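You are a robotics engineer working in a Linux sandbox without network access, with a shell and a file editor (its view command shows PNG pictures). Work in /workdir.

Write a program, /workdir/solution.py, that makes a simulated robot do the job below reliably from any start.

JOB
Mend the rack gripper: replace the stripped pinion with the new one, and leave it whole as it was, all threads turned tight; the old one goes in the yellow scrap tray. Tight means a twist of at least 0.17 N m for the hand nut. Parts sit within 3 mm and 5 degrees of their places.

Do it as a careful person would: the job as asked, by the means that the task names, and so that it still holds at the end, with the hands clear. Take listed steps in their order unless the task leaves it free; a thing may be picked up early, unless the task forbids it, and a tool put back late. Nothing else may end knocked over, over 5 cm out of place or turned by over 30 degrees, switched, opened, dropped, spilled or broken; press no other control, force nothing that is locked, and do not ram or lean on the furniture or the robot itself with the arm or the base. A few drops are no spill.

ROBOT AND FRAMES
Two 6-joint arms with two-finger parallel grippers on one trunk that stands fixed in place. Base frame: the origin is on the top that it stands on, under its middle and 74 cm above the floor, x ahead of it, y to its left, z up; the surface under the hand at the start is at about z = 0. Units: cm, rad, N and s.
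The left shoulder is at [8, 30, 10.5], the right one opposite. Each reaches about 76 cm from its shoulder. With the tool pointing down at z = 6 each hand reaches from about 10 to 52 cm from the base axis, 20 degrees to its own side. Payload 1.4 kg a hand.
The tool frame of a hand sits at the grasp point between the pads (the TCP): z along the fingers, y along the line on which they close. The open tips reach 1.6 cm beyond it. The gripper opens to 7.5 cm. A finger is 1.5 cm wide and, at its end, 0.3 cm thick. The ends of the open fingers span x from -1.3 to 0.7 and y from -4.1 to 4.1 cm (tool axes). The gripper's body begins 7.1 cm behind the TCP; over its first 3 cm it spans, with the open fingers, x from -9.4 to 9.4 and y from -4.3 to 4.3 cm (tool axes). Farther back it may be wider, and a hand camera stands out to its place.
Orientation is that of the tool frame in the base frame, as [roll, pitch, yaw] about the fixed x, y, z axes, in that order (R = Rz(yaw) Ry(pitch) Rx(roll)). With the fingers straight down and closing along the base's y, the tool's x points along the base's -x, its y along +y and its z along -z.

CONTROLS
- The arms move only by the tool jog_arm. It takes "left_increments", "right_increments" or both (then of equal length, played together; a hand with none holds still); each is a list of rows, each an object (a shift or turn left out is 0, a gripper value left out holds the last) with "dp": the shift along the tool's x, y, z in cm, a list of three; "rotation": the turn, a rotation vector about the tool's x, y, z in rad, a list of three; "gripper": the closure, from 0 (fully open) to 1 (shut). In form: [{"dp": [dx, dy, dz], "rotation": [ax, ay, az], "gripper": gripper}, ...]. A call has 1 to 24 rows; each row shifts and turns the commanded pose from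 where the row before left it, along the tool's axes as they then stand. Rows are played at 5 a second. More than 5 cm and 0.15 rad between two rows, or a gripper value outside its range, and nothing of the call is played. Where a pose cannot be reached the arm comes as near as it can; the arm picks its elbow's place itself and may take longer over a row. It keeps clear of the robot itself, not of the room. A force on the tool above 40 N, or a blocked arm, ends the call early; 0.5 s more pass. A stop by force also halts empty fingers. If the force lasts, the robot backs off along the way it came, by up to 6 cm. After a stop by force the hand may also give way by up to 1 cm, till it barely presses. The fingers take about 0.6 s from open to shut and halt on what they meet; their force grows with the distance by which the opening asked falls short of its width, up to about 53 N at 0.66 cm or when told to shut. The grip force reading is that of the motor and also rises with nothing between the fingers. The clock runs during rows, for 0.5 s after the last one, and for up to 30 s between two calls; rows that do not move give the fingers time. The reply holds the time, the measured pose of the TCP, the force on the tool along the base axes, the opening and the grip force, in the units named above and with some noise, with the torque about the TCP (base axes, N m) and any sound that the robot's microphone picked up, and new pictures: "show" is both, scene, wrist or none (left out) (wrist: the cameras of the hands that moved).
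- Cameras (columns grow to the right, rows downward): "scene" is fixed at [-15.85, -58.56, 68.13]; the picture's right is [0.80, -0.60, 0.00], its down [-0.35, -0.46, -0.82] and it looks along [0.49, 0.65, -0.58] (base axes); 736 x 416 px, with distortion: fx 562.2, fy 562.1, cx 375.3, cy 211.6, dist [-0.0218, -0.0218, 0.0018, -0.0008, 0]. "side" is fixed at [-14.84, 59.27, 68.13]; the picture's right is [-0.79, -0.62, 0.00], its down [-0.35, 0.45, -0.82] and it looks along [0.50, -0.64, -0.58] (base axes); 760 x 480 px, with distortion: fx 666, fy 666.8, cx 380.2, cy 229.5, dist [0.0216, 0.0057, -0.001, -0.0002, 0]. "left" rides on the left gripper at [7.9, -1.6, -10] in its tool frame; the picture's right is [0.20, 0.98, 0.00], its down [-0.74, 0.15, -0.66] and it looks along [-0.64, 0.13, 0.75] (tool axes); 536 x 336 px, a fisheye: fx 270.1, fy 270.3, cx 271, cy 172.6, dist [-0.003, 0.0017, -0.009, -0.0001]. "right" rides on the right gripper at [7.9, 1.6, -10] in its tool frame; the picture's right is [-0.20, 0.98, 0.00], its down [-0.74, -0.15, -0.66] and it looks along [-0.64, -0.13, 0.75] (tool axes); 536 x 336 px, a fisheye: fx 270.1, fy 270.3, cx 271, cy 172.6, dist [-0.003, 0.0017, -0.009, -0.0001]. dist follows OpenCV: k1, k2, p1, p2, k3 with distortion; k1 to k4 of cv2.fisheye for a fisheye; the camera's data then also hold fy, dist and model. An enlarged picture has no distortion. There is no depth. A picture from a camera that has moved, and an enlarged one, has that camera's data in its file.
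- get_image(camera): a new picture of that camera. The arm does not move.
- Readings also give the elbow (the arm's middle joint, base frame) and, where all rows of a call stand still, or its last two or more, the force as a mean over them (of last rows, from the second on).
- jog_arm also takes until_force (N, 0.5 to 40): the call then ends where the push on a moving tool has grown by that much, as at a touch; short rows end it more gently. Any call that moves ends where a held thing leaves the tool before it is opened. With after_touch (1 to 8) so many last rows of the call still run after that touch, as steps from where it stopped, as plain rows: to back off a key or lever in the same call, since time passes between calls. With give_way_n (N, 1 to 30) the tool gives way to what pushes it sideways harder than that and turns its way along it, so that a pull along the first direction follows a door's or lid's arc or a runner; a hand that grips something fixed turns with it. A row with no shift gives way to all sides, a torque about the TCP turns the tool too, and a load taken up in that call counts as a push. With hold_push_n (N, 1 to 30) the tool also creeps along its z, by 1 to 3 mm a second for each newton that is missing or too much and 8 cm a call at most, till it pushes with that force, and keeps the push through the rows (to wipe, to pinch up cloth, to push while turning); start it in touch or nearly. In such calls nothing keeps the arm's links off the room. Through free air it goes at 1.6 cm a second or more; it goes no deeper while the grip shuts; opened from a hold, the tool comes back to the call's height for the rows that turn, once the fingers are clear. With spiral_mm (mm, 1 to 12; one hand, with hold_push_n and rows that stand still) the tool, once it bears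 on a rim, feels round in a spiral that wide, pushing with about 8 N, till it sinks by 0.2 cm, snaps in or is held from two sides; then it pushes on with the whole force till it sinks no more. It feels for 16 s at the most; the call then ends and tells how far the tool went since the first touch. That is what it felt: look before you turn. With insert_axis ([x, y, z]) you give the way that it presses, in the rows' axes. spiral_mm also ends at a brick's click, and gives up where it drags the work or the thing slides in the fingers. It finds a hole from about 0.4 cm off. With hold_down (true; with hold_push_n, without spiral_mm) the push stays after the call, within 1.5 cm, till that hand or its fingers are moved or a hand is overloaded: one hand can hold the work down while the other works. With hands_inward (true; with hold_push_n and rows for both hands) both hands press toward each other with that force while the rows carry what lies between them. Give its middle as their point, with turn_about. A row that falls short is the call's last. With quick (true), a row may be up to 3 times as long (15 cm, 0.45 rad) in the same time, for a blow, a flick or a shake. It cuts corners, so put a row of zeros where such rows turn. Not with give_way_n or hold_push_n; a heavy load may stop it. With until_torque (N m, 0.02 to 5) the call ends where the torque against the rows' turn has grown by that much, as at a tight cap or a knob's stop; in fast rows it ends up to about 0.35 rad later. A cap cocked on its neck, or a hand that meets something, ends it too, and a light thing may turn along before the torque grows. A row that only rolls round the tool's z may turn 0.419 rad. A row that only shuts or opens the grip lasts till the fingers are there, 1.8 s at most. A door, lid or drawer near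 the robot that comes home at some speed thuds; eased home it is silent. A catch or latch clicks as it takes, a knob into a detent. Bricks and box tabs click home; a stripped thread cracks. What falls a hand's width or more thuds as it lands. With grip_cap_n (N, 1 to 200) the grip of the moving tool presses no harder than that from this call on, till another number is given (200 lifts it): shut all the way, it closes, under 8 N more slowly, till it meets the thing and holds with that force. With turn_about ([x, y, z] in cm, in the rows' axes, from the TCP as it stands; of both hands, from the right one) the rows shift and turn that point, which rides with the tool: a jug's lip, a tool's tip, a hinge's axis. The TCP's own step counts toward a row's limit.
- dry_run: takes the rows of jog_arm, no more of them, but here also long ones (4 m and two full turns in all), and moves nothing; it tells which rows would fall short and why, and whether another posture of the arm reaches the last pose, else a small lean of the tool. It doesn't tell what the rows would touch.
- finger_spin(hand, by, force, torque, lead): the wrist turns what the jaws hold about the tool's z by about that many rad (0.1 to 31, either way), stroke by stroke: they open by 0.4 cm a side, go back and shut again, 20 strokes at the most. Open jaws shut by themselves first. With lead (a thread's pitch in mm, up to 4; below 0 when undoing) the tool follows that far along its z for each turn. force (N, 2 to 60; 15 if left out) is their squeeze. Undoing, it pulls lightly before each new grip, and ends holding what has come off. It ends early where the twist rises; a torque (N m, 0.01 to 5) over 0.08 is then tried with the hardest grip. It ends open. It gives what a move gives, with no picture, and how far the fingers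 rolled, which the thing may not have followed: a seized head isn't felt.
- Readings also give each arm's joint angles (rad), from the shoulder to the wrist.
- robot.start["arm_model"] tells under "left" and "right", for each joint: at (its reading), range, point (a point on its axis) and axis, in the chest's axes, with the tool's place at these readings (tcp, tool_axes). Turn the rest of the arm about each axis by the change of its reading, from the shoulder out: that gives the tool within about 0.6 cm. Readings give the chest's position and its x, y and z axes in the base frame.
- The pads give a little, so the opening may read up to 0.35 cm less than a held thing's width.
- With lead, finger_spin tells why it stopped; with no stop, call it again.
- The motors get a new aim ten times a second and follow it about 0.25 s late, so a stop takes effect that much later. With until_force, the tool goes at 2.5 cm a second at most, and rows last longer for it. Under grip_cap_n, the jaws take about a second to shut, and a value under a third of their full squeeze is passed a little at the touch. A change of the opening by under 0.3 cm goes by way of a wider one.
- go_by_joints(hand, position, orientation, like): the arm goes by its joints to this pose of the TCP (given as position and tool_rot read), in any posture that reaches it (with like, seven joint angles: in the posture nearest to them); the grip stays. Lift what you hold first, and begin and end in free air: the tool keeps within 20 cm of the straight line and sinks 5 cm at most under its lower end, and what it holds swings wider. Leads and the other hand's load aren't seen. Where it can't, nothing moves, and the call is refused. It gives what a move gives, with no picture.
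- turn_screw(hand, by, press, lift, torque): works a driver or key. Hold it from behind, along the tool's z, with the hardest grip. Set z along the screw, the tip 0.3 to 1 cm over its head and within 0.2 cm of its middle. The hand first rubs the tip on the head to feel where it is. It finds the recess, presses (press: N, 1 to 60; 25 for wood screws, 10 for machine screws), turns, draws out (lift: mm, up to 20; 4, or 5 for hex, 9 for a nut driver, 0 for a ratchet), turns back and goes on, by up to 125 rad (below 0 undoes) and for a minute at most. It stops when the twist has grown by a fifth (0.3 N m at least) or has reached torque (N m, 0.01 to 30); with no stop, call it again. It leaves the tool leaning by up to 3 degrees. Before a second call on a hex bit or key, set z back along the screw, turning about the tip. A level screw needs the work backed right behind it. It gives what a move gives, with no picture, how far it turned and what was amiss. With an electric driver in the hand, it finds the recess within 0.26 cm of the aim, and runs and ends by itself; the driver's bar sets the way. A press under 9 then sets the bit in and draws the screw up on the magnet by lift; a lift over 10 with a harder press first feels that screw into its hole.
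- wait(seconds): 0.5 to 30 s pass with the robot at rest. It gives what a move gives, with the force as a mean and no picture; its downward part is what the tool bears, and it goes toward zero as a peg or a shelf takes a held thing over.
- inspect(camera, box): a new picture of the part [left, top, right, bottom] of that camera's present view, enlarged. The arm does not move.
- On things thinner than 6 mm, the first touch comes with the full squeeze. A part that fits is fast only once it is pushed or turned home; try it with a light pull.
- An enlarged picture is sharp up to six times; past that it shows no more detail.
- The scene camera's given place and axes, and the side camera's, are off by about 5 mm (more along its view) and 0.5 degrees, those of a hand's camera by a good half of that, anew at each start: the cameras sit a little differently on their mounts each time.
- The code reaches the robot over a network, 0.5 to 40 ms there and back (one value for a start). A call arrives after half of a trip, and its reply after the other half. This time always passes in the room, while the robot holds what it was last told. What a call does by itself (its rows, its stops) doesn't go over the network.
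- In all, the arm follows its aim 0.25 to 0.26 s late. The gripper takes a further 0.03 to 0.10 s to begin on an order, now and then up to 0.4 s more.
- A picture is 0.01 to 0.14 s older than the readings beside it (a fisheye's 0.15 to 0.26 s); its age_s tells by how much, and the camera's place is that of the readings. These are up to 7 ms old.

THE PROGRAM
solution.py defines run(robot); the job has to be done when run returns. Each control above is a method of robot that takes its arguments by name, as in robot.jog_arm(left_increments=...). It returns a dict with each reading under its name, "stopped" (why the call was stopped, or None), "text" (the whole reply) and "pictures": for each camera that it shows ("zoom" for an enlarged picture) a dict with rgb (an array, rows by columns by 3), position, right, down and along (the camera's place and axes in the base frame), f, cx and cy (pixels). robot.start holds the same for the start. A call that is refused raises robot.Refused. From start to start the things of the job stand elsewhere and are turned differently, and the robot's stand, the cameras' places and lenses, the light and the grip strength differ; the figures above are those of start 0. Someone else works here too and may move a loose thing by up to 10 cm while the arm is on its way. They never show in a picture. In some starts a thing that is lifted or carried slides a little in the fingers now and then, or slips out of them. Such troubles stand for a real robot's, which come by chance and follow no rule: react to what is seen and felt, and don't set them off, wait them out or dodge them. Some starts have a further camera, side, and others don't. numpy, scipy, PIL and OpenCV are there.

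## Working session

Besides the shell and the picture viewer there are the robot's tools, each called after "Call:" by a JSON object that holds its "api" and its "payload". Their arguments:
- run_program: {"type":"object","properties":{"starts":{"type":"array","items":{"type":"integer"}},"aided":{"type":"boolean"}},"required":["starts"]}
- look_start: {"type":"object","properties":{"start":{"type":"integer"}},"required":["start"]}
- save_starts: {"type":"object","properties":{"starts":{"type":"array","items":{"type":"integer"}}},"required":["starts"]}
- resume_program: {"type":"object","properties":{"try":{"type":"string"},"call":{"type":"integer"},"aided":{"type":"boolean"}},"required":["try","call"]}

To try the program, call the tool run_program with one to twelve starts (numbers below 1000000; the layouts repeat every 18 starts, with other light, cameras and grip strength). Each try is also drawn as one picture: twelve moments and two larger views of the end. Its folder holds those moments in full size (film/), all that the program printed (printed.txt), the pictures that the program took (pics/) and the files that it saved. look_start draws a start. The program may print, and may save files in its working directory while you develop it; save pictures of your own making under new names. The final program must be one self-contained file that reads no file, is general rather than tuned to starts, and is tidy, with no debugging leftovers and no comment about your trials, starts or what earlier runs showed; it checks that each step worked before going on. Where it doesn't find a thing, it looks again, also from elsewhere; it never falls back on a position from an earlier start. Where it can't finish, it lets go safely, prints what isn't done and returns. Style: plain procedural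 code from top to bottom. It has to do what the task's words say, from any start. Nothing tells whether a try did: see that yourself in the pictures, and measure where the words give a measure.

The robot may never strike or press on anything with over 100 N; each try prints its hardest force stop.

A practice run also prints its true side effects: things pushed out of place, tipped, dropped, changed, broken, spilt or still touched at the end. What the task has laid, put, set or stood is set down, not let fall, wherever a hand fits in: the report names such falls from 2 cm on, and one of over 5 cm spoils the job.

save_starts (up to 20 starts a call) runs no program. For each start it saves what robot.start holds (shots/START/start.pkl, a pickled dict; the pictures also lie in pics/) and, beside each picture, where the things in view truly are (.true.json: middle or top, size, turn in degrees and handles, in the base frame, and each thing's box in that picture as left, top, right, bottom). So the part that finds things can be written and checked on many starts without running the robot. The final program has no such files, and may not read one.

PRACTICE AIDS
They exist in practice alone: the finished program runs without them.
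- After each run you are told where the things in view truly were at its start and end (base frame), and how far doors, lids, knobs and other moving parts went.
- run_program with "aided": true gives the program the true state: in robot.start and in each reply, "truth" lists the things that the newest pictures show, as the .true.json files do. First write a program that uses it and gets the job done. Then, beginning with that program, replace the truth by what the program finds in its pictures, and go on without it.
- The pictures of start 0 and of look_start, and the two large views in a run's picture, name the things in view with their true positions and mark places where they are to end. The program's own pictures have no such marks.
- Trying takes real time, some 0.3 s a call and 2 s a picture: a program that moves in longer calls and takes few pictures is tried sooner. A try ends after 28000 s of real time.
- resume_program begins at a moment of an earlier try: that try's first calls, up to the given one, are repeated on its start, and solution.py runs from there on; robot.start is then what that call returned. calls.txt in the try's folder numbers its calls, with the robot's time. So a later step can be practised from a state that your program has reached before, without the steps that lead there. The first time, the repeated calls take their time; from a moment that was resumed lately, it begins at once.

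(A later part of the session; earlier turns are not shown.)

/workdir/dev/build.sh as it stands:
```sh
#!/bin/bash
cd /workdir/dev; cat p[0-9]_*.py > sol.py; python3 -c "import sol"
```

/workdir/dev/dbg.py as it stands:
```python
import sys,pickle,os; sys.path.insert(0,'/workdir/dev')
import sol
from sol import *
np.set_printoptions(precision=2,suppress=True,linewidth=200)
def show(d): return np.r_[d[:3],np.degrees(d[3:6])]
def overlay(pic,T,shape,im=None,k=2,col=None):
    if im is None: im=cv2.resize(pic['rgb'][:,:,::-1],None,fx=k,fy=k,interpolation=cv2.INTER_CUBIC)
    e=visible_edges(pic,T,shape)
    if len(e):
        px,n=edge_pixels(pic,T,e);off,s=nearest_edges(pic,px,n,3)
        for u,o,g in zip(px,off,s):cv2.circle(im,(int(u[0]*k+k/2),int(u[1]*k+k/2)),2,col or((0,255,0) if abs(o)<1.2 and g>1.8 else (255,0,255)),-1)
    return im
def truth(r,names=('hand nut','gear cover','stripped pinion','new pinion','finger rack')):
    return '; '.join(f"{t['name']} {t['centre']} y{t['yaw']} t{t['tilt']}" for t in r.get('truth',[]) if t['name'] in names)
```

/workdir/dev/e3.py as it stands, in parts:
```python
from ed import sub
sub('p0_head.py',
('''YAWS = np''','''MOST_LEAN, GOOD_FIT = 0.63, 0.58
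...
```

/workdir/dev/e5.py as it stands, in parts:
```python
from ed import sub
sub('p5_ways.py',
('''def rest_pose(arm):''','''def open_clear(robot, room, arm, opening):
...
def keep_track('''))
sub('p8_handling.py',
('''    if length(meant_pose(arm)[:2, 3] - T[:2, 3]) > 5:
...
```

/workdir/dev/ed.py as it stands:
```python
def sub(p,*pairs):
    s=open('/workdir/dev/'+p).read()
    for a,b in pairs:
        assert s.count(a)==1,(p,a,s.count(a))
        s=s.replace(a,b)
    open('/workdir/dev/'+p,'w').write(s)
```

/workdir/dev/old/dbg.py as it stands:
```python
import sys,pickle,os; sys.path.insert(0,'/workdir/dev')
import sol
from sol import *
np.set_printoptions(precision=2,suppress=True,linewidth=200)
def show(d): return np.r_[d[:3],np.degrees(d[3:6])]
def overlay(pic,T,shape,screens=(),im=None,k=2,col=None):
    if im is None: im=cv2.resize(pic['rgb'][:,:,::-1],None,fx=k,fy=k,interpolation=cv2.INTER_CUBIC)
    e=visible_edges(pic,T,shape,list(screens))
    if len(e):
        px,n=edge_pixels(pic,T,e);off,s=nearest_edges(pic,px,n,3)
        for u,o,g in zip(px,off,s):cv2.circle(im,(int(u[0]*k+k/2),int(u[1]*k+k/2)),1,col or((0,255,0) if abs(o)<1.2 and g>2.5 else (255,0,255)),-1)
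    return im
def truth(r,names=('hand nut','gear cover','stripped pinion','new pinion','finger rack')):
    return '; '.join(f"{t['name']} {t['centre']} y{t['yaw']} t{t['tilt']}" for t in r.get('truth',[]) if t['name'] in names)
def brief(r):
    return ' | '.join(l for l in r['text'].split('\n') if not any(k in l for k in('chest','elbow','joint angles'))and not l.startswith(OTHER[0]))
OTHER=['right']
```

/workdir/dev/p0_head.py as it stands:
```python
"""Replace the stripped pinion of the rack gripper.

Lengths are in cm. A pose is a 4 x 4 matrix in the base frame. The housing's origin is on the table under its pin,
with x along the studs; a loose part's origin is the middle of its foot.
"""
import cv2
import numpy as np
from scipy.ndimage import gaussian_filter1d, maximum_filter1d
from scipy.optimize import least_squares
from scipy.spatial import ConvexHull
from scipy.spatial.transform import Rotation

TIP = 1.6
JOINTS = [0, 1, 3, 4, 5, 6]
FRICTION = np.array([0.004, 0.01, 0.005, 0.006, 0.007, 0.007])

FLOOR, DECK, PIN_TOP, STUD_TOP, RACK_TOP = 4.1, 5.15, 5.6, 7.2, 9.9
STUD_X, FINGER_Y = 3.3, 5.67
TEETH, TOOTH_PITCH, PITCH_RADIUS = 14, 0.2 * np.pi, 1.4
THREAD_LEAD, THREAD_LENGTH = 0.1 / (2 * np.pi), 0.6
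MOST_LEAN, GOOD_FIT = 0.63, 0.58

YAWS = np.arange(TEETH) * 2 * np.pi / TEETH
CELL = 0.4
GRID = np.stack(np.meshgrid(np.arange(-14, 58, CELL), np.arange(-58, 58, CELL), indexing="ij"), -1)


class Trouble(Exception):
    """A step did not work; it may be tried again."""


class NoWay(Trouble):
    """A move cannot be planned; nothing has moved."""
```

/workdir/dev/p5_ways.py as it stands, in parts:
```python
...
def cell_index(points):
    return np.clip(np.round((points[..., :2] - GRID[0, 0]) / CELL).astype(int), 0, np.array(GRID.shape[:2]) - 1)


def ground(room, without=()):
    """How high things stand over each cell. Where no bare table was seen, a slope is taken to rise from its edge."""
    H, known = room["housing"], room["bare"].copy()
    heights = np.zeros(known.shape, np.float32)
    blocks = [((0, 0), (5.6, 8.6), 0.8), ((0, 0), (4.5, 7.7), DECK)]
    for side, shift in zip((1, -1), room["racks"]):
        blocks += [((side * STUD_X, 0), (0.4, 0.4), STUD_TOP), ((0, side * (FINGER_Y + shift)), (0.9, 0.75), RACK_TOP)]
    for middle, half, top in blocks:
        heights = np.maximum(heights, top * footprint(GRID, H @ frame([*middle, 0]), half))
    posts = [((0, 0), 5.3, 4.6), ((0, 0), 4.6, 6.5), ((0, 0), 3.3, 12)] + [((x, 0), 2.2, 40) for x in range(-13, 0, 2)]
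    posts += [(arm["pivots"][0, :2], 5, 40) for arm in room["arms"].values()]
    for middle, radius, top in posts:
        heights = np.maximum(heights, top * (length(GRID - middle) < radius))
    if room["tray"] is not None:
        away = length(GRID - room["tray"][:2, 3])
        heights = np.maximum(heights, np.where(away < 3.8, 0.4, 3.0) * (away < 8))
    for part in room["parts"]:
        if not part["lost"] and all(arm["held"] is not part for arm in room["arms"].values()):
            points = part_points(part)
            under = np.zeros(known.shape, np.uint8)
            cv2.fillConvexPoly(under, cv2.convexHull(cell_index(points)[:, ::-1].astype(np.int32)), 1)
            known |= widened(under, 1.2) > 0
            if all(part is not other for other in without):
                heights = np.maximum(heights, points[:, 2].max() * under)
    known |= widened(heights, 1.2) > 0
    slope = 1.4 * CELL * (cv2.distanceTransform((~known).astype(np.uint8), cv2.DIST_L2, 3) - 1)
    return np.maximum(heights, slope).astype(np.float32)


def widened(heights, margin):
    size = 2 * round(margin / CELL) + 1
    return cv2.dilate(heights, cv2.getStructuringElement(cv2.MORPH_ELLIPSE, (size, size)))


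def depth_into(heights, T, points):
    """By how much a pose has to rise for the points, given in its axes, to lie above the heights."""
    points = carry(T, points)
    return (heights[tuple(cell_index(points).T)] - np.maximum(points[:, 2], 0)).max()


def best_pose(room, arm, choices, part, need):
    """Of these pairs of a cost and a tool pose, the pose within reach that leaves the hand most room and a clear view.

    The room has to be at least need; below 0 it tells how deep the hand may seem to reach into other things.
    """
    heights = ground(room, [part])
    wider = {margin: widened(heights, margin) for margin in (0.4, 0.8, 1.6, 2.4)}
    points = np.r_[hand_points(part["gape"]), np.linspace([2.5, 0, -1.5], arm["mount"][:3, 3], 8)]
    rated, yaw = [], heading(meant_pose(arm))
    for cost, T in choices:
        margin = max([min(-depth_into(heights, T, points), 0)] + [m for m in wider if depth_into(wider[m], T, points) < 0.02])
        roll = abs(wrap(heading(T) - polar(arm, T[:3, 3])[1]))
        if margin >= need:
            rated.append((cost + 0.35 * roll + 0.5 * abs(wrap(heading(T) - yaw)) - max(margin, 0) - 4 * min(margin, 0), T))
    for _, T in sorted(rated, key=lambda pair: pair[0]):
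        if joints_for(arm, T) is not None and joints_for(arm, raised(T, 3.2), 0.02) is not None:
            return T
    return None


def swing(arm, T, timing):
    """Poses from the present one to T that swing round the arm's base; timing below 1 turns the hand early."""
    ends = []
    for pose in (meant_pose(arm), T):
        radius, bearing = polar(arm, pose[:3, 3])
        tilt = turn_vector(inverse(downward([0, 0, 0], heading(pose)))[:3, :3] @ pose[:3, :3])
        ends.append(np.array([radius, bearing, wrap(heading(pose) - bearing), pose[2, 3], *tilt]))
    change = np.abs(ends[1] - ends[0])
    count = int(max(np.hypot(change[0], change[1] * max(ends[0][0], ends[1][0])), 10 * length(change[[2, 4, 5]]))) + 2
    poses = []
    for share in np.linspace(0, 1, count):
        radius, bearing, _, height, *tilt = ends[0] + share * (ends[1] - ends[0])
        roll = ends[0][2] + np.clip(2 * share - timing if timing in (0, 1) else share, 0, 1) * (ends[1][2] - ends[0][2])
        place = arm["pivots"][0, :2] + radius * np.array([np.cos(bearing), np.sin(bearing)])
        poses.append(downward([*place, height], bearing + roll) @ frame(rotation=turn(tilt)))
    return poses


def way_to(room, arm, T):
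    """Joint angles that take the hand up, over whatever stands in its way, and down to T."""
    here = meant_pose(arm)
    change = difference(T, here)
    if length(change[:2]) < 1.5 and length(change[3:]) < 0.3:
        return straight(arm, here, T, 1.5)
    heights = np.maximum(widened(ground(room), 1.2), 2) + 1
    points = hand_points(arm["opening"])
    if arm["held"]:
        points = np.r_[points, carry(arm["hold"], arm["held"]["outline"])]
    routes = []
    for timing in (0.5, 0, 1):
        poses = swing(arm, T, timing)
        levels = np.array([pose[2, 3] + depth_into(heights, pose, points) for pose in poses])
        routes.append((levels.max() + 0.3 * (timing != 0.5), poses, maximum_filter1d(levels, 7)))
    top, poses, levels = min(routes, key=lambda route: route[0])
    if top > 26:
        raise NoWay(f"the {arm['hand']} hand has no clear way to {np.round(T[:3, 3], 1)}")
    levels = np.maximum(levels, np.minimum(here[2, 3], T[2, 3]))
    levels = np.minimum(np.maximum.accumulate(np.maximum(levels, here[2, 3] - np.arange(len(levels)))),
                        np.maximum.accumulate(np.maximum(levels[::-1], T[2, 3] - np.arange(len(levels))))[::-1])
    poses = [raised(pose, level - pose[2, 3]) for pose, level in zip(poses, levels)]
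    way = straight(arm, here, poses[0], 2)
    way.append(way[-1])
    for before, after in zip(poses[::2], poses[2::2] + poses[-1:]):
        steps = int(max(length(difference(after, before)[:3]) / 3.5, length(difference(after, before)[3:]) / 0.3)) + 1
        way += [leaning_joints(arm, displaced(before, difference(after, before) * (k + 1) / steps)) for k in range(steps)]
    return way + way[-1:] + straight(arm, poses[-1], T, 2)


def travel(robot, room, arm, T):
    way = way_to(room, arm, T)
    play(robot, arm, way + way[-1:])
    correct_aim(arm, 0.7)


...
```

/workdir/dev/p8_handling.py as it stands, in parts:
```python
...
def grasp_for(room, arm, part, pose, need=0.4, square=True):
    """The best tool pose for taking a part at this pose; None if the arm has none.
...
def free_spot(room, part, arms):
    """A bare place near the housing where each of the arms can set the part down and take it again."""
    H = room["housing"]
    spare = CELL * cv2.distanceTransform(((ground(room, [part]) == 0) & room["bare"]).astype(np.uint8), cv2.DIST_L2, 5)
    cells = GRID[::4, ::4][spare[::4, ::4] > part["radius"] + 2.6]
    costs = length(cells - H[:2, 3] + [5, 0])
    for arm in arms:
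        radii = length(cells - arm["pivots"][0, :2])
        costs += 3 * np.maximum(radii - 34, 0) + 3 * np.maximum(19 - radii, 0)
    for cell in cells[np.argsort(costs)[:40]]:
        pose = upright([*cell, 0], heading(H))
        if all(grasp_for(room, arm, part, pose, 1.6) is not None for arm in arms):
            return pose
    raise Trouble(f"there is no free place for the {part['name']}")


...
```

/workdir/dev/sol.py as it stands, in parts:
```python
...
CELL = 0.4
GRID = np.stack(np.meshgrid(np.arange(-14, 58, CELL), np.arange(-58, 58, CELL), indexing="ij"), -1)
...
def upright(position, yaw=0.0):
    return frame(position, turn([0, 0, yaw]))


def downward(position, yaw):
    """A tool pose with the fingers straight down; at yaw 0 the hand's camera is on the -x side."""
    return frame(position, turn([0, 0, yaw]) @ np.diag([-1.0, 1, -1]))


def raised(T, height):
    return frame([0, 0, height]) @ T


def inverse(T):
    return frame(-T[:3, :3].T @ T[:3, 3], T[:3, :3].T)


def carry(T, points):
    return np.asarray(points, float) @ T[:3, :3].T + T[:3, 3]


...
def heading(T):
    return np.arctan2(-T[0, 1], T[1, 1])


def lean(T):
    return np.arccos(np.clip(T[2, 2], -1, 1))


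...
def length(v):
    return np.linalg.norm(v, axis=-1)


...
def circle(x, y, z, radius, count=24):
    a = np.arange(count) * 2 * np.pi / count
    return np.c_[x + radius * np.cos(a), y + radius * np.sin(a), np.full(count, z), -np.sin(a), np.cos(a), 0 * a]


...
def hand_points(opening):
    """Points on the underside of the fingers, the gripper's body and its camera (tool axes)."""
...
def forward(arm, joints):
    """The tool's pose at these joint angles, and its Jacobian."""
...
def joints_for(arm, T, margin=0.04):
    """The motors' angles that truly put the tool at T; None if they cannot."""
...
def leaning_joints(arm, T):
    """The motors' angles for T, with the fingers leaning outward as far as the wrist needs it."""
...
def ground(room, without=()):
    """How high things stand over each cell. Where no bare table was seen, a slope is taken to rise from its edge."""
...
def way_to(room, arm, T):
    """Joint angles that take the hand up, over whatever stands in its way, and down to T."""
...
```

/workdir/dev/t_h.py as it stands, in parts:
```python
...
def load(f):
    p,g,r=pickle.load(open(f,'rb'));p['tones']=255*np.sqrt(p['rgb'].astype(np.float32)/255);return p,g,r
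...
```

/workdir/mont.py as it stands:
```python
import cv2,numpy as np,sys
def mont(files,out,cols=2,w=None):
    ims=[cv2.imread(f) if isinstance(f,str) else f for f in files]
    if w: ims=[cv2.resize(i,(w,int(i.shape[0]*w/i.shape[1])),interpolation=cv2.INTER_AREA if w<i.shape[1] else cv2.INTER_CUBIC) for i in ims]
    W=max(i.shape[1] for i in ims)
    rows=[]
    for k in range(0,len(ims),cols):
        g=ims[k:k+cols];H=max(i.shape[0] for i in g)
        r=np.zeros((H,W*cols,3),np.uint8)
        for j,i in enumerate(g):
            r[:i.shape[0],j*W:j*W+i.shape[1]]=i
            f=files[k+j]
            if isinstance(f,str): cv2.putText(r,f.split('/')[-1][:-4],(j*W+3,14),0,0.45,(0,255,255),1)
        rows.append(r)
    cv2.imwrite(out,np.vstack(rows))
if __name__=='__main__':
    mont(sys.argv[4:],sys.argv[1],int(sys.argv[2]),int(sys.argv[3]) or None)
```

```bash
cd /workdir; grep -n "THING\|!!!!!\|=====\|spot [a-z]\|pick_up\|END" runs/019_start17/log.txt | cut -c1-230 | head -60
```

```text
2:  1     0 THING leaflet [51.2, 1.6, 13.3] y-75 t0
3:  1     0 THING scrap tray [20.9, -12.0, 1.5] y-125 t0
4:  1     0 THING parts bin [57.0, -42.0, 6.3] y-94 t0
5:  1     0 THING housing [24.0, 10.0, 3.6] y-90 t0
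6:  1     0 THING dish [58.0, 60.0, 2.1] y-90 t0
23: 23    30 ===== survey  real 63
26: 25    30 spot near nut [13.2 10.8  0. ] y-0.5 t0.0
59: 59   122 ===== take_off near nut real 230
62: 61   122 spot far nut [8.4 7.6 0. ] y-0.5 t0.0
97: 96   212 ===== take_off far nut real 368
100: 98   212 spot cover [32.4 26.8  0. ] y-0.5 t0.0
101: 98   212 pick_up left cover -3 True
110:109   233 THING leaflet [51.4, 1.7, 13.3] y-76 t0
116:114   238 THING leaflet [51.4, 1.5, 13.3] y-76 t0
119:116   239 ===== take_off cover real 407
122:118   239 pick_up right stripped pinion -3 True
145:144   282 ===== scrap stripped pinion real 469
150:148   292 ===== square_racks  real 478
151:148   292 pick_up right new pinion 0.4 True
155:152   307 pick_up left new pinion 0.4 False
159:158   326 !!!!! the left hand has no clear way to [8.2 0.5 5.7] | nuts [14.3, 10.8, 0.7] y107 t0; [9.6, 7.6, 0.7] y-175 t0 | cover [33.3, 26.7, 0.4] y-91 t0 | old [21.2, -13.4, 1.6] y-115 t0 | new [8.9, 0.6, 1.2] y-100 t0
160:158   326 ===== trouble real 508
162:161   331 pick_up left new pinion 0.4 False
163:162   332 !!!!! the left hand has no clear way to [8.2 0.5 5.7] | nuts [14.3, 10.8, 0.7] y107 t0; [9.6, 7.6, 0.7] y-175 t0 | cover [33.3, 26.7, 0.4] y-91 t0 | old [21.2, -13.4, 1.6] y-115 t0 | new [8.9, 0.6, 1.2] y-100 t0
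164:162   332 ===== trouble real 512
165:164   334 pick_up left new pinion 0.4 False
166:165   335 !!!!! the left hand has no clear way to [8.2 0.5 5.7] | nuts [14.3, 10.8, 0.7] y107 t0; [9.6, 7.6, 0.7] y-175 t0 | cover [33.3, 26.7, 0.4] y-91 t0 | old [21.2, -13.4, 1.6] y-115 t0 | new [8.9, 0.6, 1.2] y-100 t0
167:165   335 ===== trouble real 515
168:167   337 pick_up left new pinion 0.4 False
169:168   338 !!!!! the left hand has no clear way to [8.2 0.5 5.7] | nuts [14.3, 10.8, 0.7] y107 t0; [9.6, 7.6, 0.7] y-175 t0 | cover [33.3, 26.7, 0.4] y-91 t0 | old [21.2, -13.4, 1.6] y-115 t0 | new [8.9, 0.6, 1.2] y-100 t0
170:168   338 ===== trouble real 517
171:170   340 pick_up left new pinion 0.4 False
172:171   341 !!!!! the left hand has no clear way to [8.2 0.5 5.7] | nuts [14.3, 10.8, 0.7] y107 t0; [9.6, 7.6, 0.7] y-175 t0 | cover [33.3, 26.7, 0.4] y-91 t0 | old [21.2, -13.4, 1.6] y-115 t0 | new [8.9, 0.6, 1.2] y-100 t0
173:171   341 ===== trouble real 520
174:173   344 pick_up left new pinion 0.4 False
175:174   345 !!!!! the left hand has no clear way to [8.2 0.5 5.7] | nuts [14.3, 10.8, 0.7] y107 t0; [9.6, 7.6, 0.7] y-175 t0 | cover [33.3, 26.7, 0.4] y-91 t0 | old [21.2, -13.4, 1.6] y-115 t0 | new [8.9, 0.6, 1.2] y-100 t0
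176:174   345 ===== trouble real 523
177:175   346 pick_up left new pinion 0.4 False
178:176   347 !!!!! the left hand has no clear way to [8.2 0.5 5.7] | nuts [14.3, 10.8, 0.7] y107 t0; [9.6, 7.6, 0.7] y-175 t0 | cover [33.3, 26.7, 0.4] y-91 t0 | old [21.2, -13.4, 1.6] y-115 t0 | new [8.9, 0.6, 1.2] y-100 t0
179:176   347 ===== trouble real 524
180:177   348 pick_up left new pinion 0.4 False
181:178   349 !!!!! the left hand has no clear way to [8.2 0.5 5.7] | nuts [14.3, 10.8, 0.7] y107 t0; [9.6, 7.6, 0.7] y-175 t0 | cover [33.3, 26.7, 0.4] y-91 t0 | old [21.2, -13.4, 1.6] y-115 t0 | new [8.9, 0.6, 1.2] y-100 t0
182:178   349 ===== trouble real 527
183:179   350 pick_up left new pinion 0.4 False
184:180   352 !!!!! the left hand has no clear way to [8.2 0.5 5.7] | nuts [14.3, 10.8, 0.7] y107 t0; [9.6, 7.6, 0.7] y-175 t0 | cover [33.3, 26.7, 0.4] y-91 t0 | old [21.2, -13.4, 1.6] y-115 t0 | new [8.9, 0.6, 1.2] y-100 t0
185:180   352 ===== trouble real 528
186:181   353 pick_up left new pinion 0.4 False
187:182   354 !!!!! the left hand has no clear way to [8.2 0.5 5.7] | nuts [14.3, 10.8, 0.7] y107 t0; [9.6, 7.6, 0.7] y-175 t0 | cover [33.3, 26.7, 0.4] y-91 t0 | old [21.2, -13.4, 1.6] y-115 t0 | new [8.9, 0.6, 1.2] y-100 t0
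188:182   354 ===== trouble real 531
189:182   354 ===== fit_in new pinion real 531
190:183   355 ===== free_hands  real 532
192:185   362 ===== clear_hands  real 537
193:185   362 END Not done: fit the new pinion, fit the cover, screw on the far nut, screw on the near nut, leave the racks as they were | nuts [14.3, 10.8, 0.7] y107 t0; [9.6, 7.6, 0.7] y-175 t0 | cover [33.3, 26.7, 0.4] y-91 t0 
```

```bash
cd /workdir; grep -n -B4 -A1 "THING leaflet" runs/019_start0/log.txt | cut -c1-230 | head -70
```

```text
1-  1     0 RACKS [29.7, 6.8, 7.0] y-90 t0; [28.3, 3.2, 7.0] y90 t0
2:  1     0 THING leaflet [49.6, 12.3, 13.3] y-92 t0
3-  1     0 THING scrap tray [40.2, -21.9, 1.5] y-51 t0
--
136-134   280     arrive right [27.66  3.94  8.8 ] y-2.7 t180.0 err [ 0.02 -0.04 -0.05 -0.26  0.05  0.  ]
137-135   280   bearings q0.86 [-0.04  0.01  0.02  0.01  0.09 -0.  ] err [ 0.02 -0.04 -0.05 -0.26  0.05  0.  ]
138-136   282     glide right [27.66  3.94  7.  ] y-2.7 t180.0 err [ 0.07 -0.06 -0.09 -0.18 -0.04 -0.12] F[2.6, 3.2, 0.9] Mz-0.05 o2.83 g0.1
139-138   285     glide right [27.66  3.94 10.8 ] y-2.7 t180.0 err [-0.04 -0.31 -0.13 -0.4  -0.16 -0.01] F[1.6, 1.3, 0.0] Mz0.0 o1.48 g32.5
140:139   290 THING leaflet [50.4, 11.5, 13.3] y-89 t0
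141-139   290     travel right [ 41.11 -21.94  10.2 ] y-0.1 t179.8 err [-0.11  0.03 -0.13 -0.29 -0.   -0.06]
```

```bash
cd /workdir; python3 - <<'E'
import json
for s in (0,17,3,16,11):
    T={}
    for c in('scene','side'):
        for t in json.load(open(f'/workdir/shots/{s}/pics/000_{c}.true.json'))['things']:T[t['name']]=t
    print(s,[(n,t.get('centre'),t.get('size'),t.get('yaw')) for n,t in T.items() if not any(k in n for k in('rack','nut','cover','stripped','stud','pin '))])
E
python3 mont.py v/a.png 2 760 shots/0/pics/000_scene.png shots/0/pics/000_side.png shots/17/pics/000_scene.png shots/17/pics/000_side.png
```

```text
0 [('new pinion', [31.1, 22.9, 1.2], [3.1, 3.2, 2.4], -179.0), ('yellow scrap tray', None, [11.2, 9.2], -51.0), ('scrap tray', [40.2, -21.9, 1.5], [12.0, 10.0, 3.0], -51.0), ('leaflet', [49.6, 12.3, 13.3], [42.0, 19.3, 26.5], -92.0), ('gripper housing', [29.0, 5.0, 3.6], [17.0, 11.0, 7.2], -90.0), ('parts bin', [62.0, -47.0, 6.3], [15.0, 23.5, 12.5], -94.0), ('steel parts dish', [63.0, 55.0, 2.1], [15.0, 14.6, 4.2], -90.0)]
17 [('new pinion', [8.9, 0.6, 1.2], [3.1, 3.2, 2.4], -100.0), ('yellow scrap tray', None, [11.2, 9.2], -125.0), ('parts bin', [57.0, -42.0, 6.3], [15.0, 23.5, 12.5], -94.0), ('gripper housing', [24.0, 10.0, 3.6], [17.0, 11.0, 7.2], -90.0), ('scrap tray', [20.9, -12.0, 1.5], [12.0, 10.0, 3.0], -125.0), ('leaflet', [51.2, 1.6, 13.3], [42.0, 19.3, 26.5], -75.0), ('steel parts dish', [58.0, 60.0, 2.1], [15.0, 14.6, 4.2], -90.0)]
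3 [('new pinion', [0.7, 19.0, 1.2], [3.1, 3.2, 2.4], 170.0), ('yellow scrap tray', None, [11.2, 9.2], -79.0), ('scrap tray', [18.4, -20.3, 1.5], [12.0, 10.0, 3.0], -79.0), ('leaflet', [46.1, -11.8, 13.3], [42.0, 19.3, 26.5], -90.0), ('steel parts dish', [58.0, 50.0, 2.1], [15.0, 14.6, 4.2], -90.0), ('gripper housing', [24.0, 0.0, 3.6], [17.0, 11.0, 7.2], -90.0), ('parts bin', [57.0, -52.0, 6.3], [15.0, 23.5, 12.5], -94.0)]
16 [('new pinion', [36.8, 10.1, 1.2], [3.1, 3.2, 2.4], -26.0), ('yellow scrap tray', None, [11.2, 9.2], -77.0), ('scrap tray', [38.4, -30.8, 1.5], [12.0, 10.0, 3.0], -77.0), ('gripper housing', [29.0, -5.0, 3.6], [17.0, 11.0, 7.2], -90.0), ('steel parts dish', [63.0, 45.0, 2.1], [15.0, 14.6, 4.2], -90.0), ('leaflet', [56.7, 1.5, 13.3], [42.0, 19.3, 26.5], -74.0), ('parts bin', [62.0, -57.0, 6.3], [15.0, 23.5, 12.5], -94.0)]
11 [('new pinion', [28.7, -4.9, 1.2], [3.1, 3.2, 2.4], -47.0), ('yellow scrap tray', None, [11.2, 9.2], -56.0), ('leaflet', [51.1, 23.1, 13.3], [42.0, 19.3, 26.5], -97.0), ('scrap tray', [32.1, -17.1, 1.5], [12.0, 10.0, 3.0], -56.0), ('gripper housing', [29.0, 10.0, 3.6], [17.0, 11.0, 7.2], -90.0), ('parts bin', [62.0, -42.0, 6.3], [15.0, 23.5, 12.5], -94.0), ('steel parts dish', [63.0, 60.0, 2.1], [15.0, 14.6, 4.2], -90.0)]
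```

View /workdir/v/a.png

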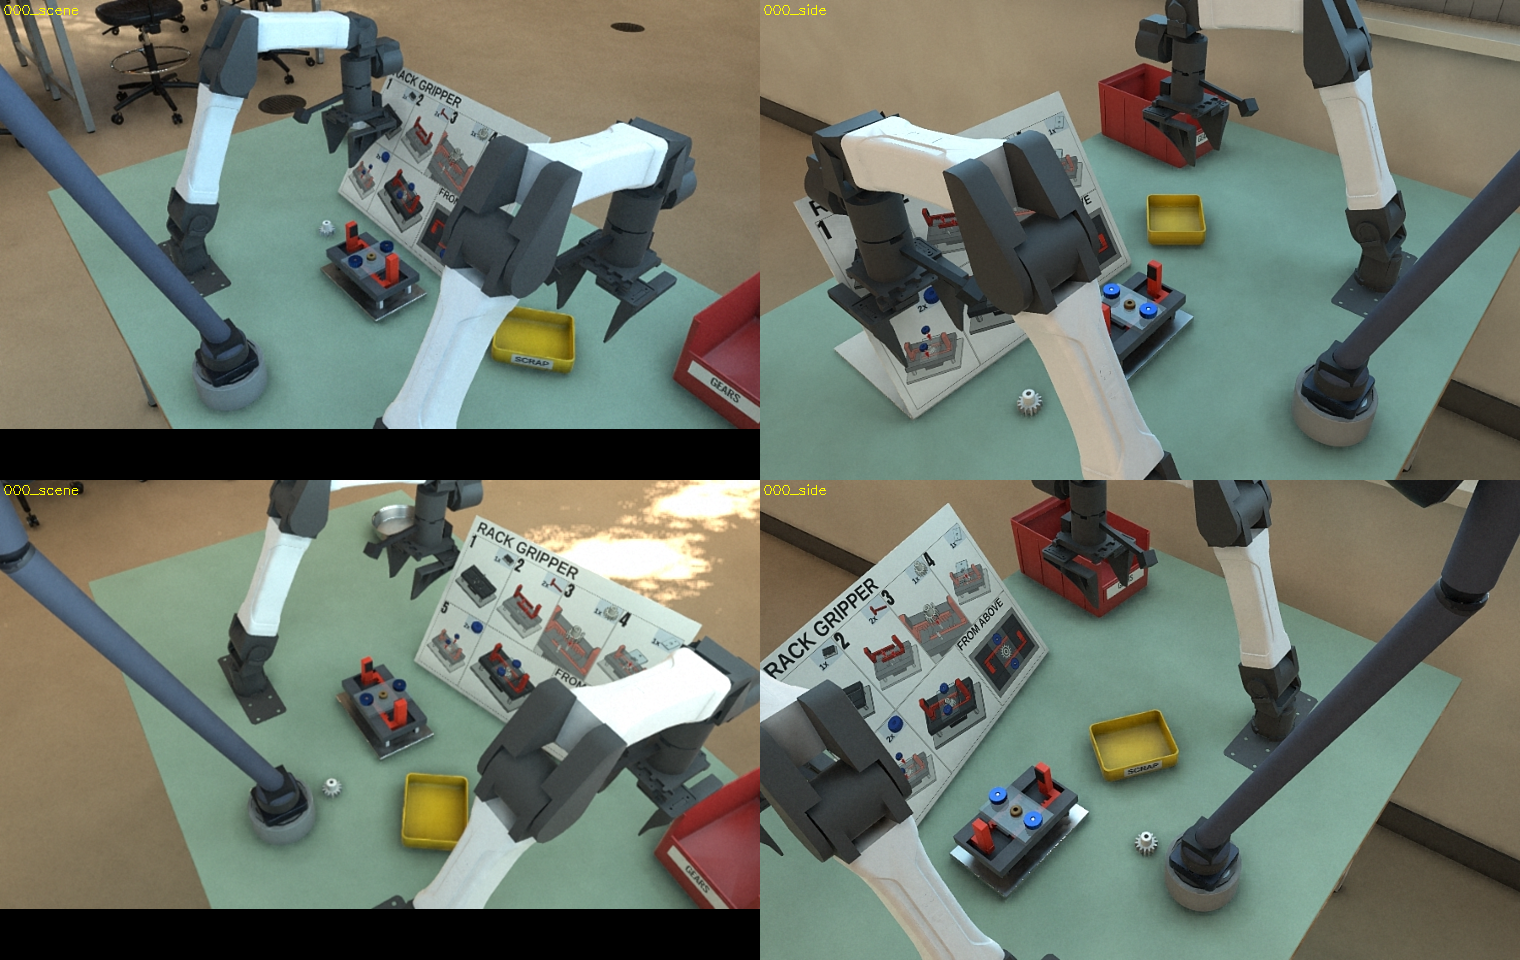

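```bash
cd /workdir/dev; ls ../runs/019_start0/room*; cat > t_map.py <<'E'
from dbg import *
def draw(room,k=5,extra=None):
    g=ground(room);im=cv2.applyColorMap(np.clip(np.sqrt(g)*55,0,255).astype('u1'),cv2.COLORMAP_TURBO)
    im[(g==0)&~room['bare']]=(90,90,90)
    im=cv2.resize(im[::-1,::-1],None,fx=k,fy=k,interpolation=cv2.INTER_NEAREST)
    return im
def px(p,k=5):
    i,j=(np.array(p[:2])-GRID[0,0])/CELL
    return int((GRID.shape[1]-1-j+.5)*k),int((GRID.shape[0]-1-i+.5)*k)
if __name__=='__main__':
    room=pickle.load(open('../runs/019_start0/room%s.pkl'%sys.argv[1],'rb'))
    arm=room['arms']['right'];im=draw(room)
    L=upright([49.6-1.3,12.3-1.0,0],np.radians(-2))
    cv2.polylines(im,[np.array([px(p) for p in carry(L,[[-9.65,-21,0],[-9.65,21,0],[9.65,21,0],[9.65,-21,0]])])],True,(255,255,255),2)
    arm['meant']=leaning_joints(arm,downward([27.66,3.94,10.8],np.radians(-2.7)));arm['opening']=1.5
    for j in way_to(room,arm,downward([41.1,-21.94,10.2],0)):
        T=forward(arm,j+arm['offsets'])[0];cv2.circle(im,px(T[:3,3]),3,(255,255,255),-1)
        q=carry(inverse(L)@T,hand_points(1.5));ins=np.abs(q[:,1])<21
        d=((q[:,0]+9.65)*26.5-q[:,2]*13.4)/29.7
        print(T[:3,3],'yaw %.0f lean %.0f'%(np.degrees(heading(T)),180-np.degrees(lean(T))),'into board %.1f'%(d[ins].max() if ins.any() else -99))
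    cv2.imwrite('../v/a.png',im)
E
python3 t_map.py $(ls ../runs/019_start0 | grep room | sed 's/[^0-9]//g' | sort -n | awk '$1<139' | tail -1)
```

```text
../runs/019_start0/room102.pkl
../runs/019_start0/room121.pkl
../runs/019_start0/room151.pkl
../runs/019_start0/room155.pkl
../runs/019_start0/room181.pkl
../runs/019_start0/room209.pkl
../runs/019_start0/room23.pkl
../runs/019_start0/room255.pkl
../runs/019_start0/room313.pkl
../runs/019_start0/room316.pkl
../runs/019_start0/room318.pkl
../runs/019_start0/room64.pkl
[27.66  3.94 10.2 ] yaw -3 lean 0 into board -8.9
[27.66  3.94 10.2 ] yaw -3 lean 0 into board -8.9
[29.13  2.63 10.2 ] yaw -3 lean 0 into board -7.5
[30.52  1.26 10.2 ] yaw -2 lean 0 into board -6.3
[31.84 -0.17 10.2 ] yaw -2 lean 0 into board -5.1
[33.07 -1.65 10.2 ] yaw -2 lean 0 into board -3.9
[34.22 -3.18 10.2 ] yaw -2 lean 0 into board -2.9
[35.29 -4.75 10.2 ] yaw -2 lean 0 into board -1.9
[36.27 -6.37 10.2 ] yaw -2 lean 0 into board -0.9
[37.17 -8.02 10.2 ] yaw -1 lean 0 into board -0.1
[37.97 -9.7  10.2 ] yaw -1 lean 0 into board 0.6
[ 38.69 -11.41  10.2 ] yaw -1 lean 0 into board 1.3
[ 39.32 -13.14  10.2 ] yaw -1 lean 0 into board 1.9
[ 39.85 -14.88  10.2 ] yaw -1 lean 0 into board -99.0
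[ 40.3  -16.64  10.2 ] yaw -1 lean 0 into board -99.0
[ 40.66 -18.41  10.2 ] yaw -0 lean 0 into board -99.0
[ 40.92 -20.17  10.2 ] yaw -0 lean 0 into board -99.0
[ 41.1  -21.94  10.2 ] yaw -0 lean 0 into board -99.0
[ 41.1  -21.94  10.2 ] yaw -0 lean 0 into board -99.0
[ 41.1  -21.94  10.2 ] yaw -0 lean 0 into board -99.0
[ 41.1  -21.94  10.2 ] yaw 0 lean 0 into board -99.0
```

View /workdir/v/a.png

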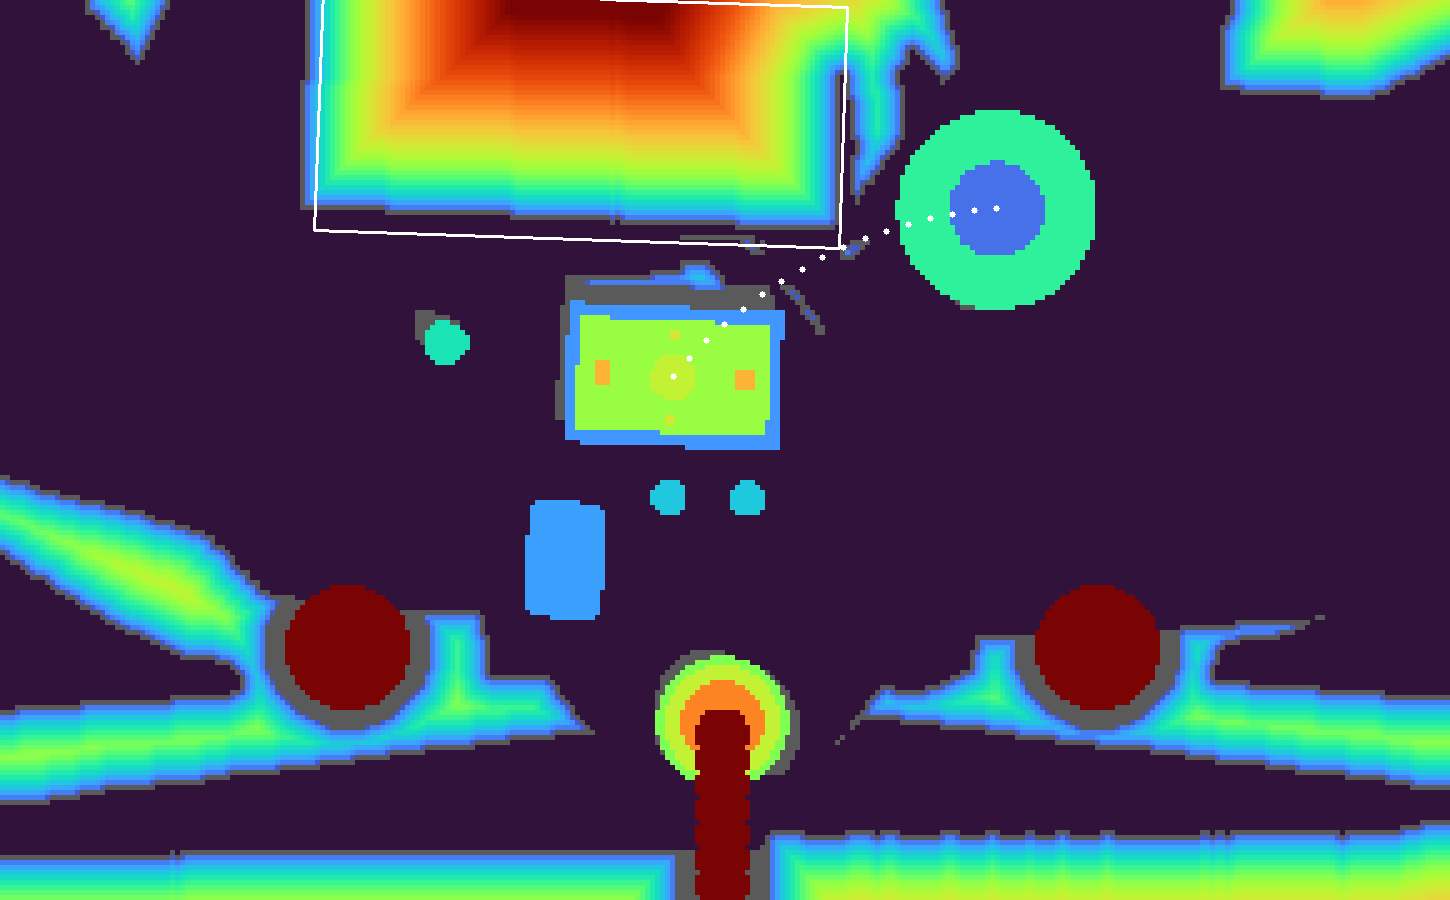

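```bash
cd /workdir/dev; grep -n "spot [a-z]\|=====" ../runs/019_start3/log.txt | head -8; python3 - <<'E'
from t_map import *
ims=[]
import glob
for run,n in(('019_start3',None),('019_start17',158)):
    ns=sorted(int(f.split('room')[-1][:-4]) for f in glob.glob(f'../runs/{run}/room*.pkl'))
    room=pickle.load(open(f'../runs/{run}/room{n or ns[2]}.pkl','rb'))
    ims.append(draw(room,3))
cv2.imwrite('../v/a.png',np.hstack(ims))
E
```

```text
24: 23    31 ===== survey  real 64
27: 25    31 spot near nut [13.2 -0.4  0. ] y-0.1 t0.0
68: 67   136 ===== take_off near nut real 250
71: 69   136 spot far nut [13.2 -6.8  0. ] y-0.1 t0.0
113:109   233 ===== take_off far nut real 404
116:111   233 spot cover [ -6.  -14.8   0. ] y-0.1 t0.0
127:121   251 ===== trouble real 433
129:122   252 spot cover [ -6.  -14.8   0. ] y-0.1 t0.0
```

View /workdir/v/a.png

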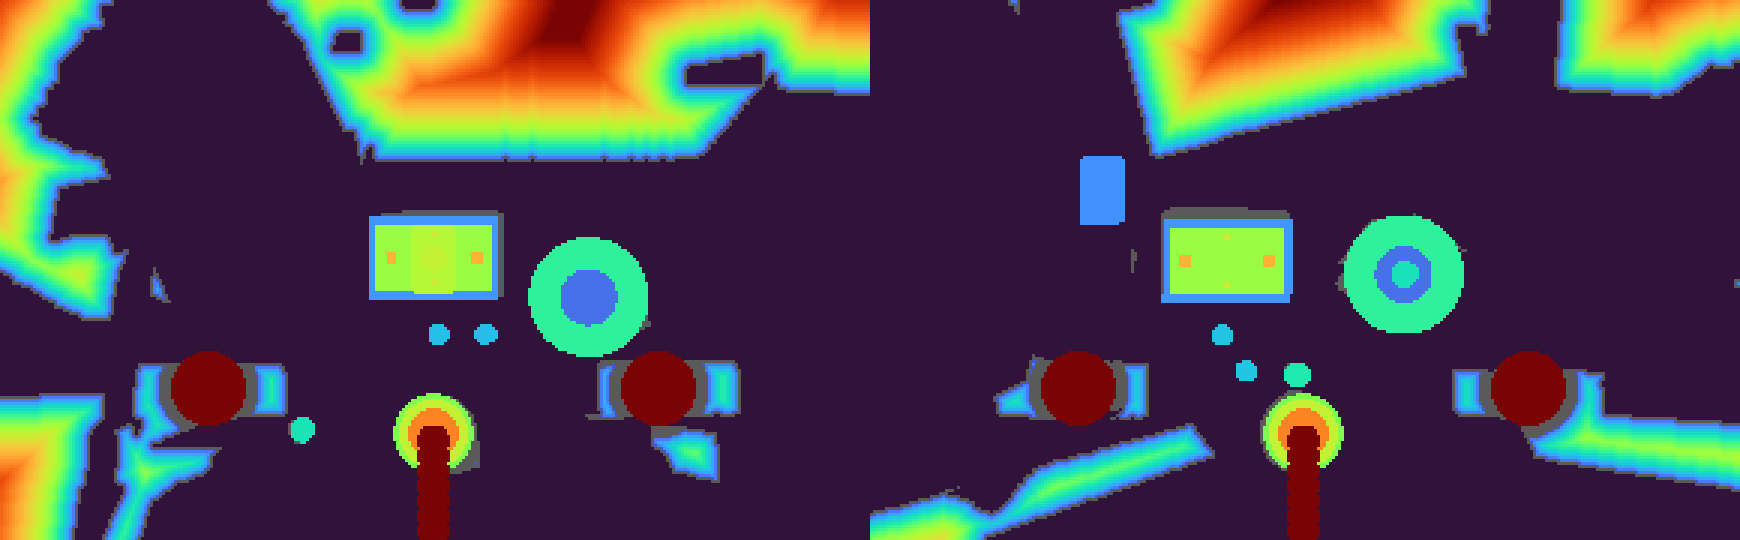

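```bash
cd /workdir/dev; cat ed.py; mkdir -p old/v19; cp p[0-9]_*.py old/v19/; python3 - <<'E'
from ed import sub
sub('p5_ways.py',
('''    """How high things stand over each cell. Where no bare table was seen, a slope is taken to rise from its edge."""
''','''    """How high things stand over each cell.

    Where no bare table was seen, a slope is taken to rise from the edge. A large patch of that kind ahead of the robot
    is taken for a steep board that faces it.
    """
'''),
('''    slope = 1.4 * CELL * (cv2.distanceTransform((~known).astype(np.uint8), cv2.DIST_L2, 3) - 1)
    return np.maximum(heights, slope).astype(np.float32)
''','''    inward = CELL * (cv2.distanceTransform((~known).astype(np.uint8), cv2.DIST_L2, 3) - 1)
    large = (widened(inward, 6) > 4) & ~known & (GRID[..., 0] > H[0, 3])
    board = np.minimum(2 * CELL * np.cumsum(large, 0), 27) * large
    return np.max([heights, 1.4 * inward, board], 0).astype(np.float32)
'''),
('''    """By how much a pose has to rise for the points, given in its axes, to lie above the heights."""
    points = carry(T, points)
    return (heights[tuple(cell_index(points).T)] - np.maximum(points[:, 2], 0)).max()
''','''    """By how much a pose has to rise for the points, given in its axes, to lie above the heights, or each of several."""
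    points = carry(T, points)
    return (heights[(..., *cell_index(points).T)] - np.maximum(points[:, 2], 0)).max(-1)
'''),
('''    for _, T in sorted(rated, key=lambda pair: pair[0]):
        if joints_for(arm, T) is not None and joints_for(arm, raised(T, 3.2), 0.02) is not None:
            return T
    return None
''','''    reachable = (T for _, T in sorted(rated, key=lambda pair: pair[0])
                 if joints_for(arm, T) is not None and joints_for(arm, raised(T, 3.2), 0.02) is not None)
    return next((T for T in islice(reachable, 8) if has_way(room, arm, raised(T, 2))), None)
'''),
('''def swing(arm, T, timing):
    """Poses from the present one to T that swing round the arm's base; timing below 1 turns the hand early."""
''','''def swing(arm, T, timing, bulge):
    """Poses from the present one to T that swing round the arm's base, by up to bulge farther out halfway.

    The hand turns in the first half of the way at timing 0, in the second at 1, and else all along.
    """
'''),
('''    count = int(max(np.hypot(change[0], change[1] * max(ends[0][0], ends[1][0])), 10 * length(change[[2, 4, 5]]))) + 2
''','''    span = np.hypot(change[0] + 2 * abs(bulge), change[1] * max(ends[0][0], ends[1][0]))
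    count = int(max(span, (15 if timing in (0, 1) else 10) * length(change[[2, 4, 5]]))) + 2
'''),
('''        roll = ends[0][2] + np.clip''','''        radius = np.clip(radius + bulge * np.sin(np.pi * share), min(radius, 19), max(radius, 40))
        roll = ends[0][2] + np.clip'''),
('''    """Joint angles that take the hand up, over whatever stands in its way, and down to T."""
''','''    """Joint angles that take the hand up, over or around whatever stands in its way, and down to T.

    At each point it keeps the widest margin that does not force it very high.
    """
'''),
('''    heights = np.maximum(widened(ground(room), 1.2), 2) + 1
    points''','''    heights = np.maximum(ground(room), 2) + 1
    heights = np.array([widened(heights, margin) for margin in (4, 2.8, 1.6, 0.8)])
    points'''),
('''    for timing in (0.5, 0, 1):
        poses = swing(arm, T, timing)
        levels = np.array([pose[2, 3] + depth_into(heights, pose, points) for pose in poses])
        routes.append((levels.max() + 0.3 * (timing != 0.5), poses, maximum_filter1d(levels, 7)))
    top, poses, levels = min(routes, key=lambda route: route[0])
    if top > 26:
''','''    for timing, bulge in product((0.5, 0, 1), (0, -8, 8)):
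        poses = swing(arm, T, timing, bulge)
        levels = np.array([pose[2, 3] + depth_into(heights, pose, points) for pose in poses])
        tight = (levels[:, :-1] > 16).sum(1)
        levels = levels[np.arange(len(poses)), tight]
        cost = levels.max() + 2 * tight.max() + 0.4 * tight.sum() + (timing != 0.5) + 3 * (bulge != 0)
        routes.append((cost + 1000 * (levels.max() > 24), poses, maximum_filter1d(levels, 7)))
    _, poses, levels = min(routes, key=lambda route: route[0])
    if levels.max() > 24:
'''),
('''def travel(robot''','''def has_way(room, arm, T):
    try:
        return bool(way_to(room, arm, T))
    except NoWay:
        return False


def travel(robot'''))
sub('p0_head.py',('import cv2\n','from itertools import islice, product\n\nimport cv2\n'))
sub('p8_handling.py',
('''    cells = GRID[::4, ::4][spare[::4, ::4] > part["radius"] + 2.6]
    costs = length(cells - H[:2, 3] + [5, 0])
    for arm in arms:
        radii = length(cells - arm["pivots"][0, :2])
        costs += 3 * np.maximum(radii - 34, 0) + 3 * np.maximum(19 - radii, 0)
    for cell in cells[np.argsort(costs)[:40]]:
        pose = upright([*cell, 0], heading(H))
        if all(grasp_for(room, arm, part, pose, 1.6) is not None for arm in arms):
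            return pose
''','''    spare -= part["radius"]
    costs = length(GRID - H[:2, 3] + [5, 0]) + 15 * np.maximum(2.6 - spare, 0) + 3 * np.maximum(12 - GRID[..., 0], 0)
    for other in room["parts"]:
        if other["colour"] == "white" and other is not part:
            costs += 3 * np.maximum(part["radius"] + 8 - length(GRID - other["pose"][:2, 3]), 0)
    for arm in arms:
        radii = length(GRID - arm["pivots"][0, :2])
        costs += 3 * np.maximum(radii - 34, 0) + 3 * np.maximum(19 - radii, 0)
    for need in (1.6, 0.4):
        left = np.where(spare > 1.2, costs, np.inf)
        for _ in range(15):
            cell = GRID[np.unravel_index(left.argmin(), left.shape)]
            pose = upright([*cell, 0], heading(H))
            if left.min() < np.inf and all(grasp_for(room, arm, part, pose, need) is not None for arm in arms):
                return pose
            left[length(GRID - cell) < 3] = np.inf
'''))
E
bash build.sh; python3 fake.py
```

```text
def sub(p,*pairs):
    s=open('/workdir/dev/'+p).read()
    for a,b in pairs:
        assert s.count(a)==1,(p,a,s.count(a))
        s=s.replace(a,b)
    open('/workdir/dev/'+p,'w').write(s)
0 left 4.2 [20.  2.]4.2 [20.  7.]GTrue [12. 12.] old:lr tray:r new:l rows 15 top 13.1 1.5s
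1 right 4.2 [14. -8.]4.2 [14. -3.]GTrue [  8. -14.] old:lr tray:r new:lr rows 37 top 17.2 rows 29 top 13.1 1.8s
2 left 4.2 [20.  2.]4.2 [20.  7.]GTrue [32. 21.] old:lr tray:lr new:l rows 21 top 13.1 1.6s
3 left 4.2 [14. -0.]4.2 [14.  5.]GTrue [19. 16.] old:lr tray:r new:l rows 29 top 13.1 1.4s
4 left 4.2 [19.  3.]4.2 [19.  8.]GTrue [12. 13.] old:lr tray:r new:l rows 17 top 13.1 1.8s
5 right 4.2 [14. -8.]4.2 [14. -3.]GTrue [ 32. -21.] old:lr tray:r new:lr rows 23 top 13.1 rows 42 top 13.7 2.2s
6 left 4.2 [20. 12.]4.2 [20. 17.]GTrue [12.  8.] old:l tray:lr new:l rows 10 top 13.1 1.7s
7 left 4.2 [20.  2.]4.2 [20.  7.]GTrue [12. 12.] old:lr tray:r new:l rows 16 top 13.1 1.5s
8 left 4.2 [19.  5.]4.2 [19. -0.]GTrue [16. 14.] old:lr tray:r new:l rows 14 top 13.1 1.8s
9 right 4.2 [ 18. -15.]4.2 [ 18. -10.]GTrue [ 10. -11.] old:r tray:r new:lr rows 28 top 14.0 rows 28 top 13.7 2.0s
10 left 4.2 [19.  5.]4.2 [19. -0.]GTrue [16. 14.] old:lr tray:r new:l rows 16 top 13.1 2.6s
11 left 4.2 [18. 10.]4.2 [18. 15.]GTrue [15.  2.] old:lr tray:r new:lr rows 33 top 15.6 rows 26 top 13.3 5.1s
12 left 4.2 [20.  2.]4.2 [20.  7.]GTrue [12. 12.] old:lr tray:lr new:l rows 21 top 13.1 4.4s
13 left 4.2 [19.  5.]4.2 [19. -0.]GTrue [15. 13.] old:lr tray:lr new:l rows 14 top 13.1 3.3s
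14 left 4.2 [19.  2.]4.2 [19. 16.]GTrue [26. 26.] old:lr tray:lr new:lr rows 21 top 13.6 rows 40 top 14.0 5.6s
15 left 4.2 [14. 12.]4.2 [21. 18.]GTrue [25. 26.] old:lr tray:lr new:lr rows 27 top 13.7 rows 34 top 13.7 4.2s
16 right 4.2 [19. -5.]4.2 [ 19. -10.]GTrue [ 24. -23.] old:lr tray:r new:l rows 30 top 13.1 3.6s
17 left 4.2 [14. 10.]4.2 [14. 15.]GTrue [25. 34.] old:lr tray:lr new:lr rows 32 top 13.7 rows 33 top 13.0 2.9s
```

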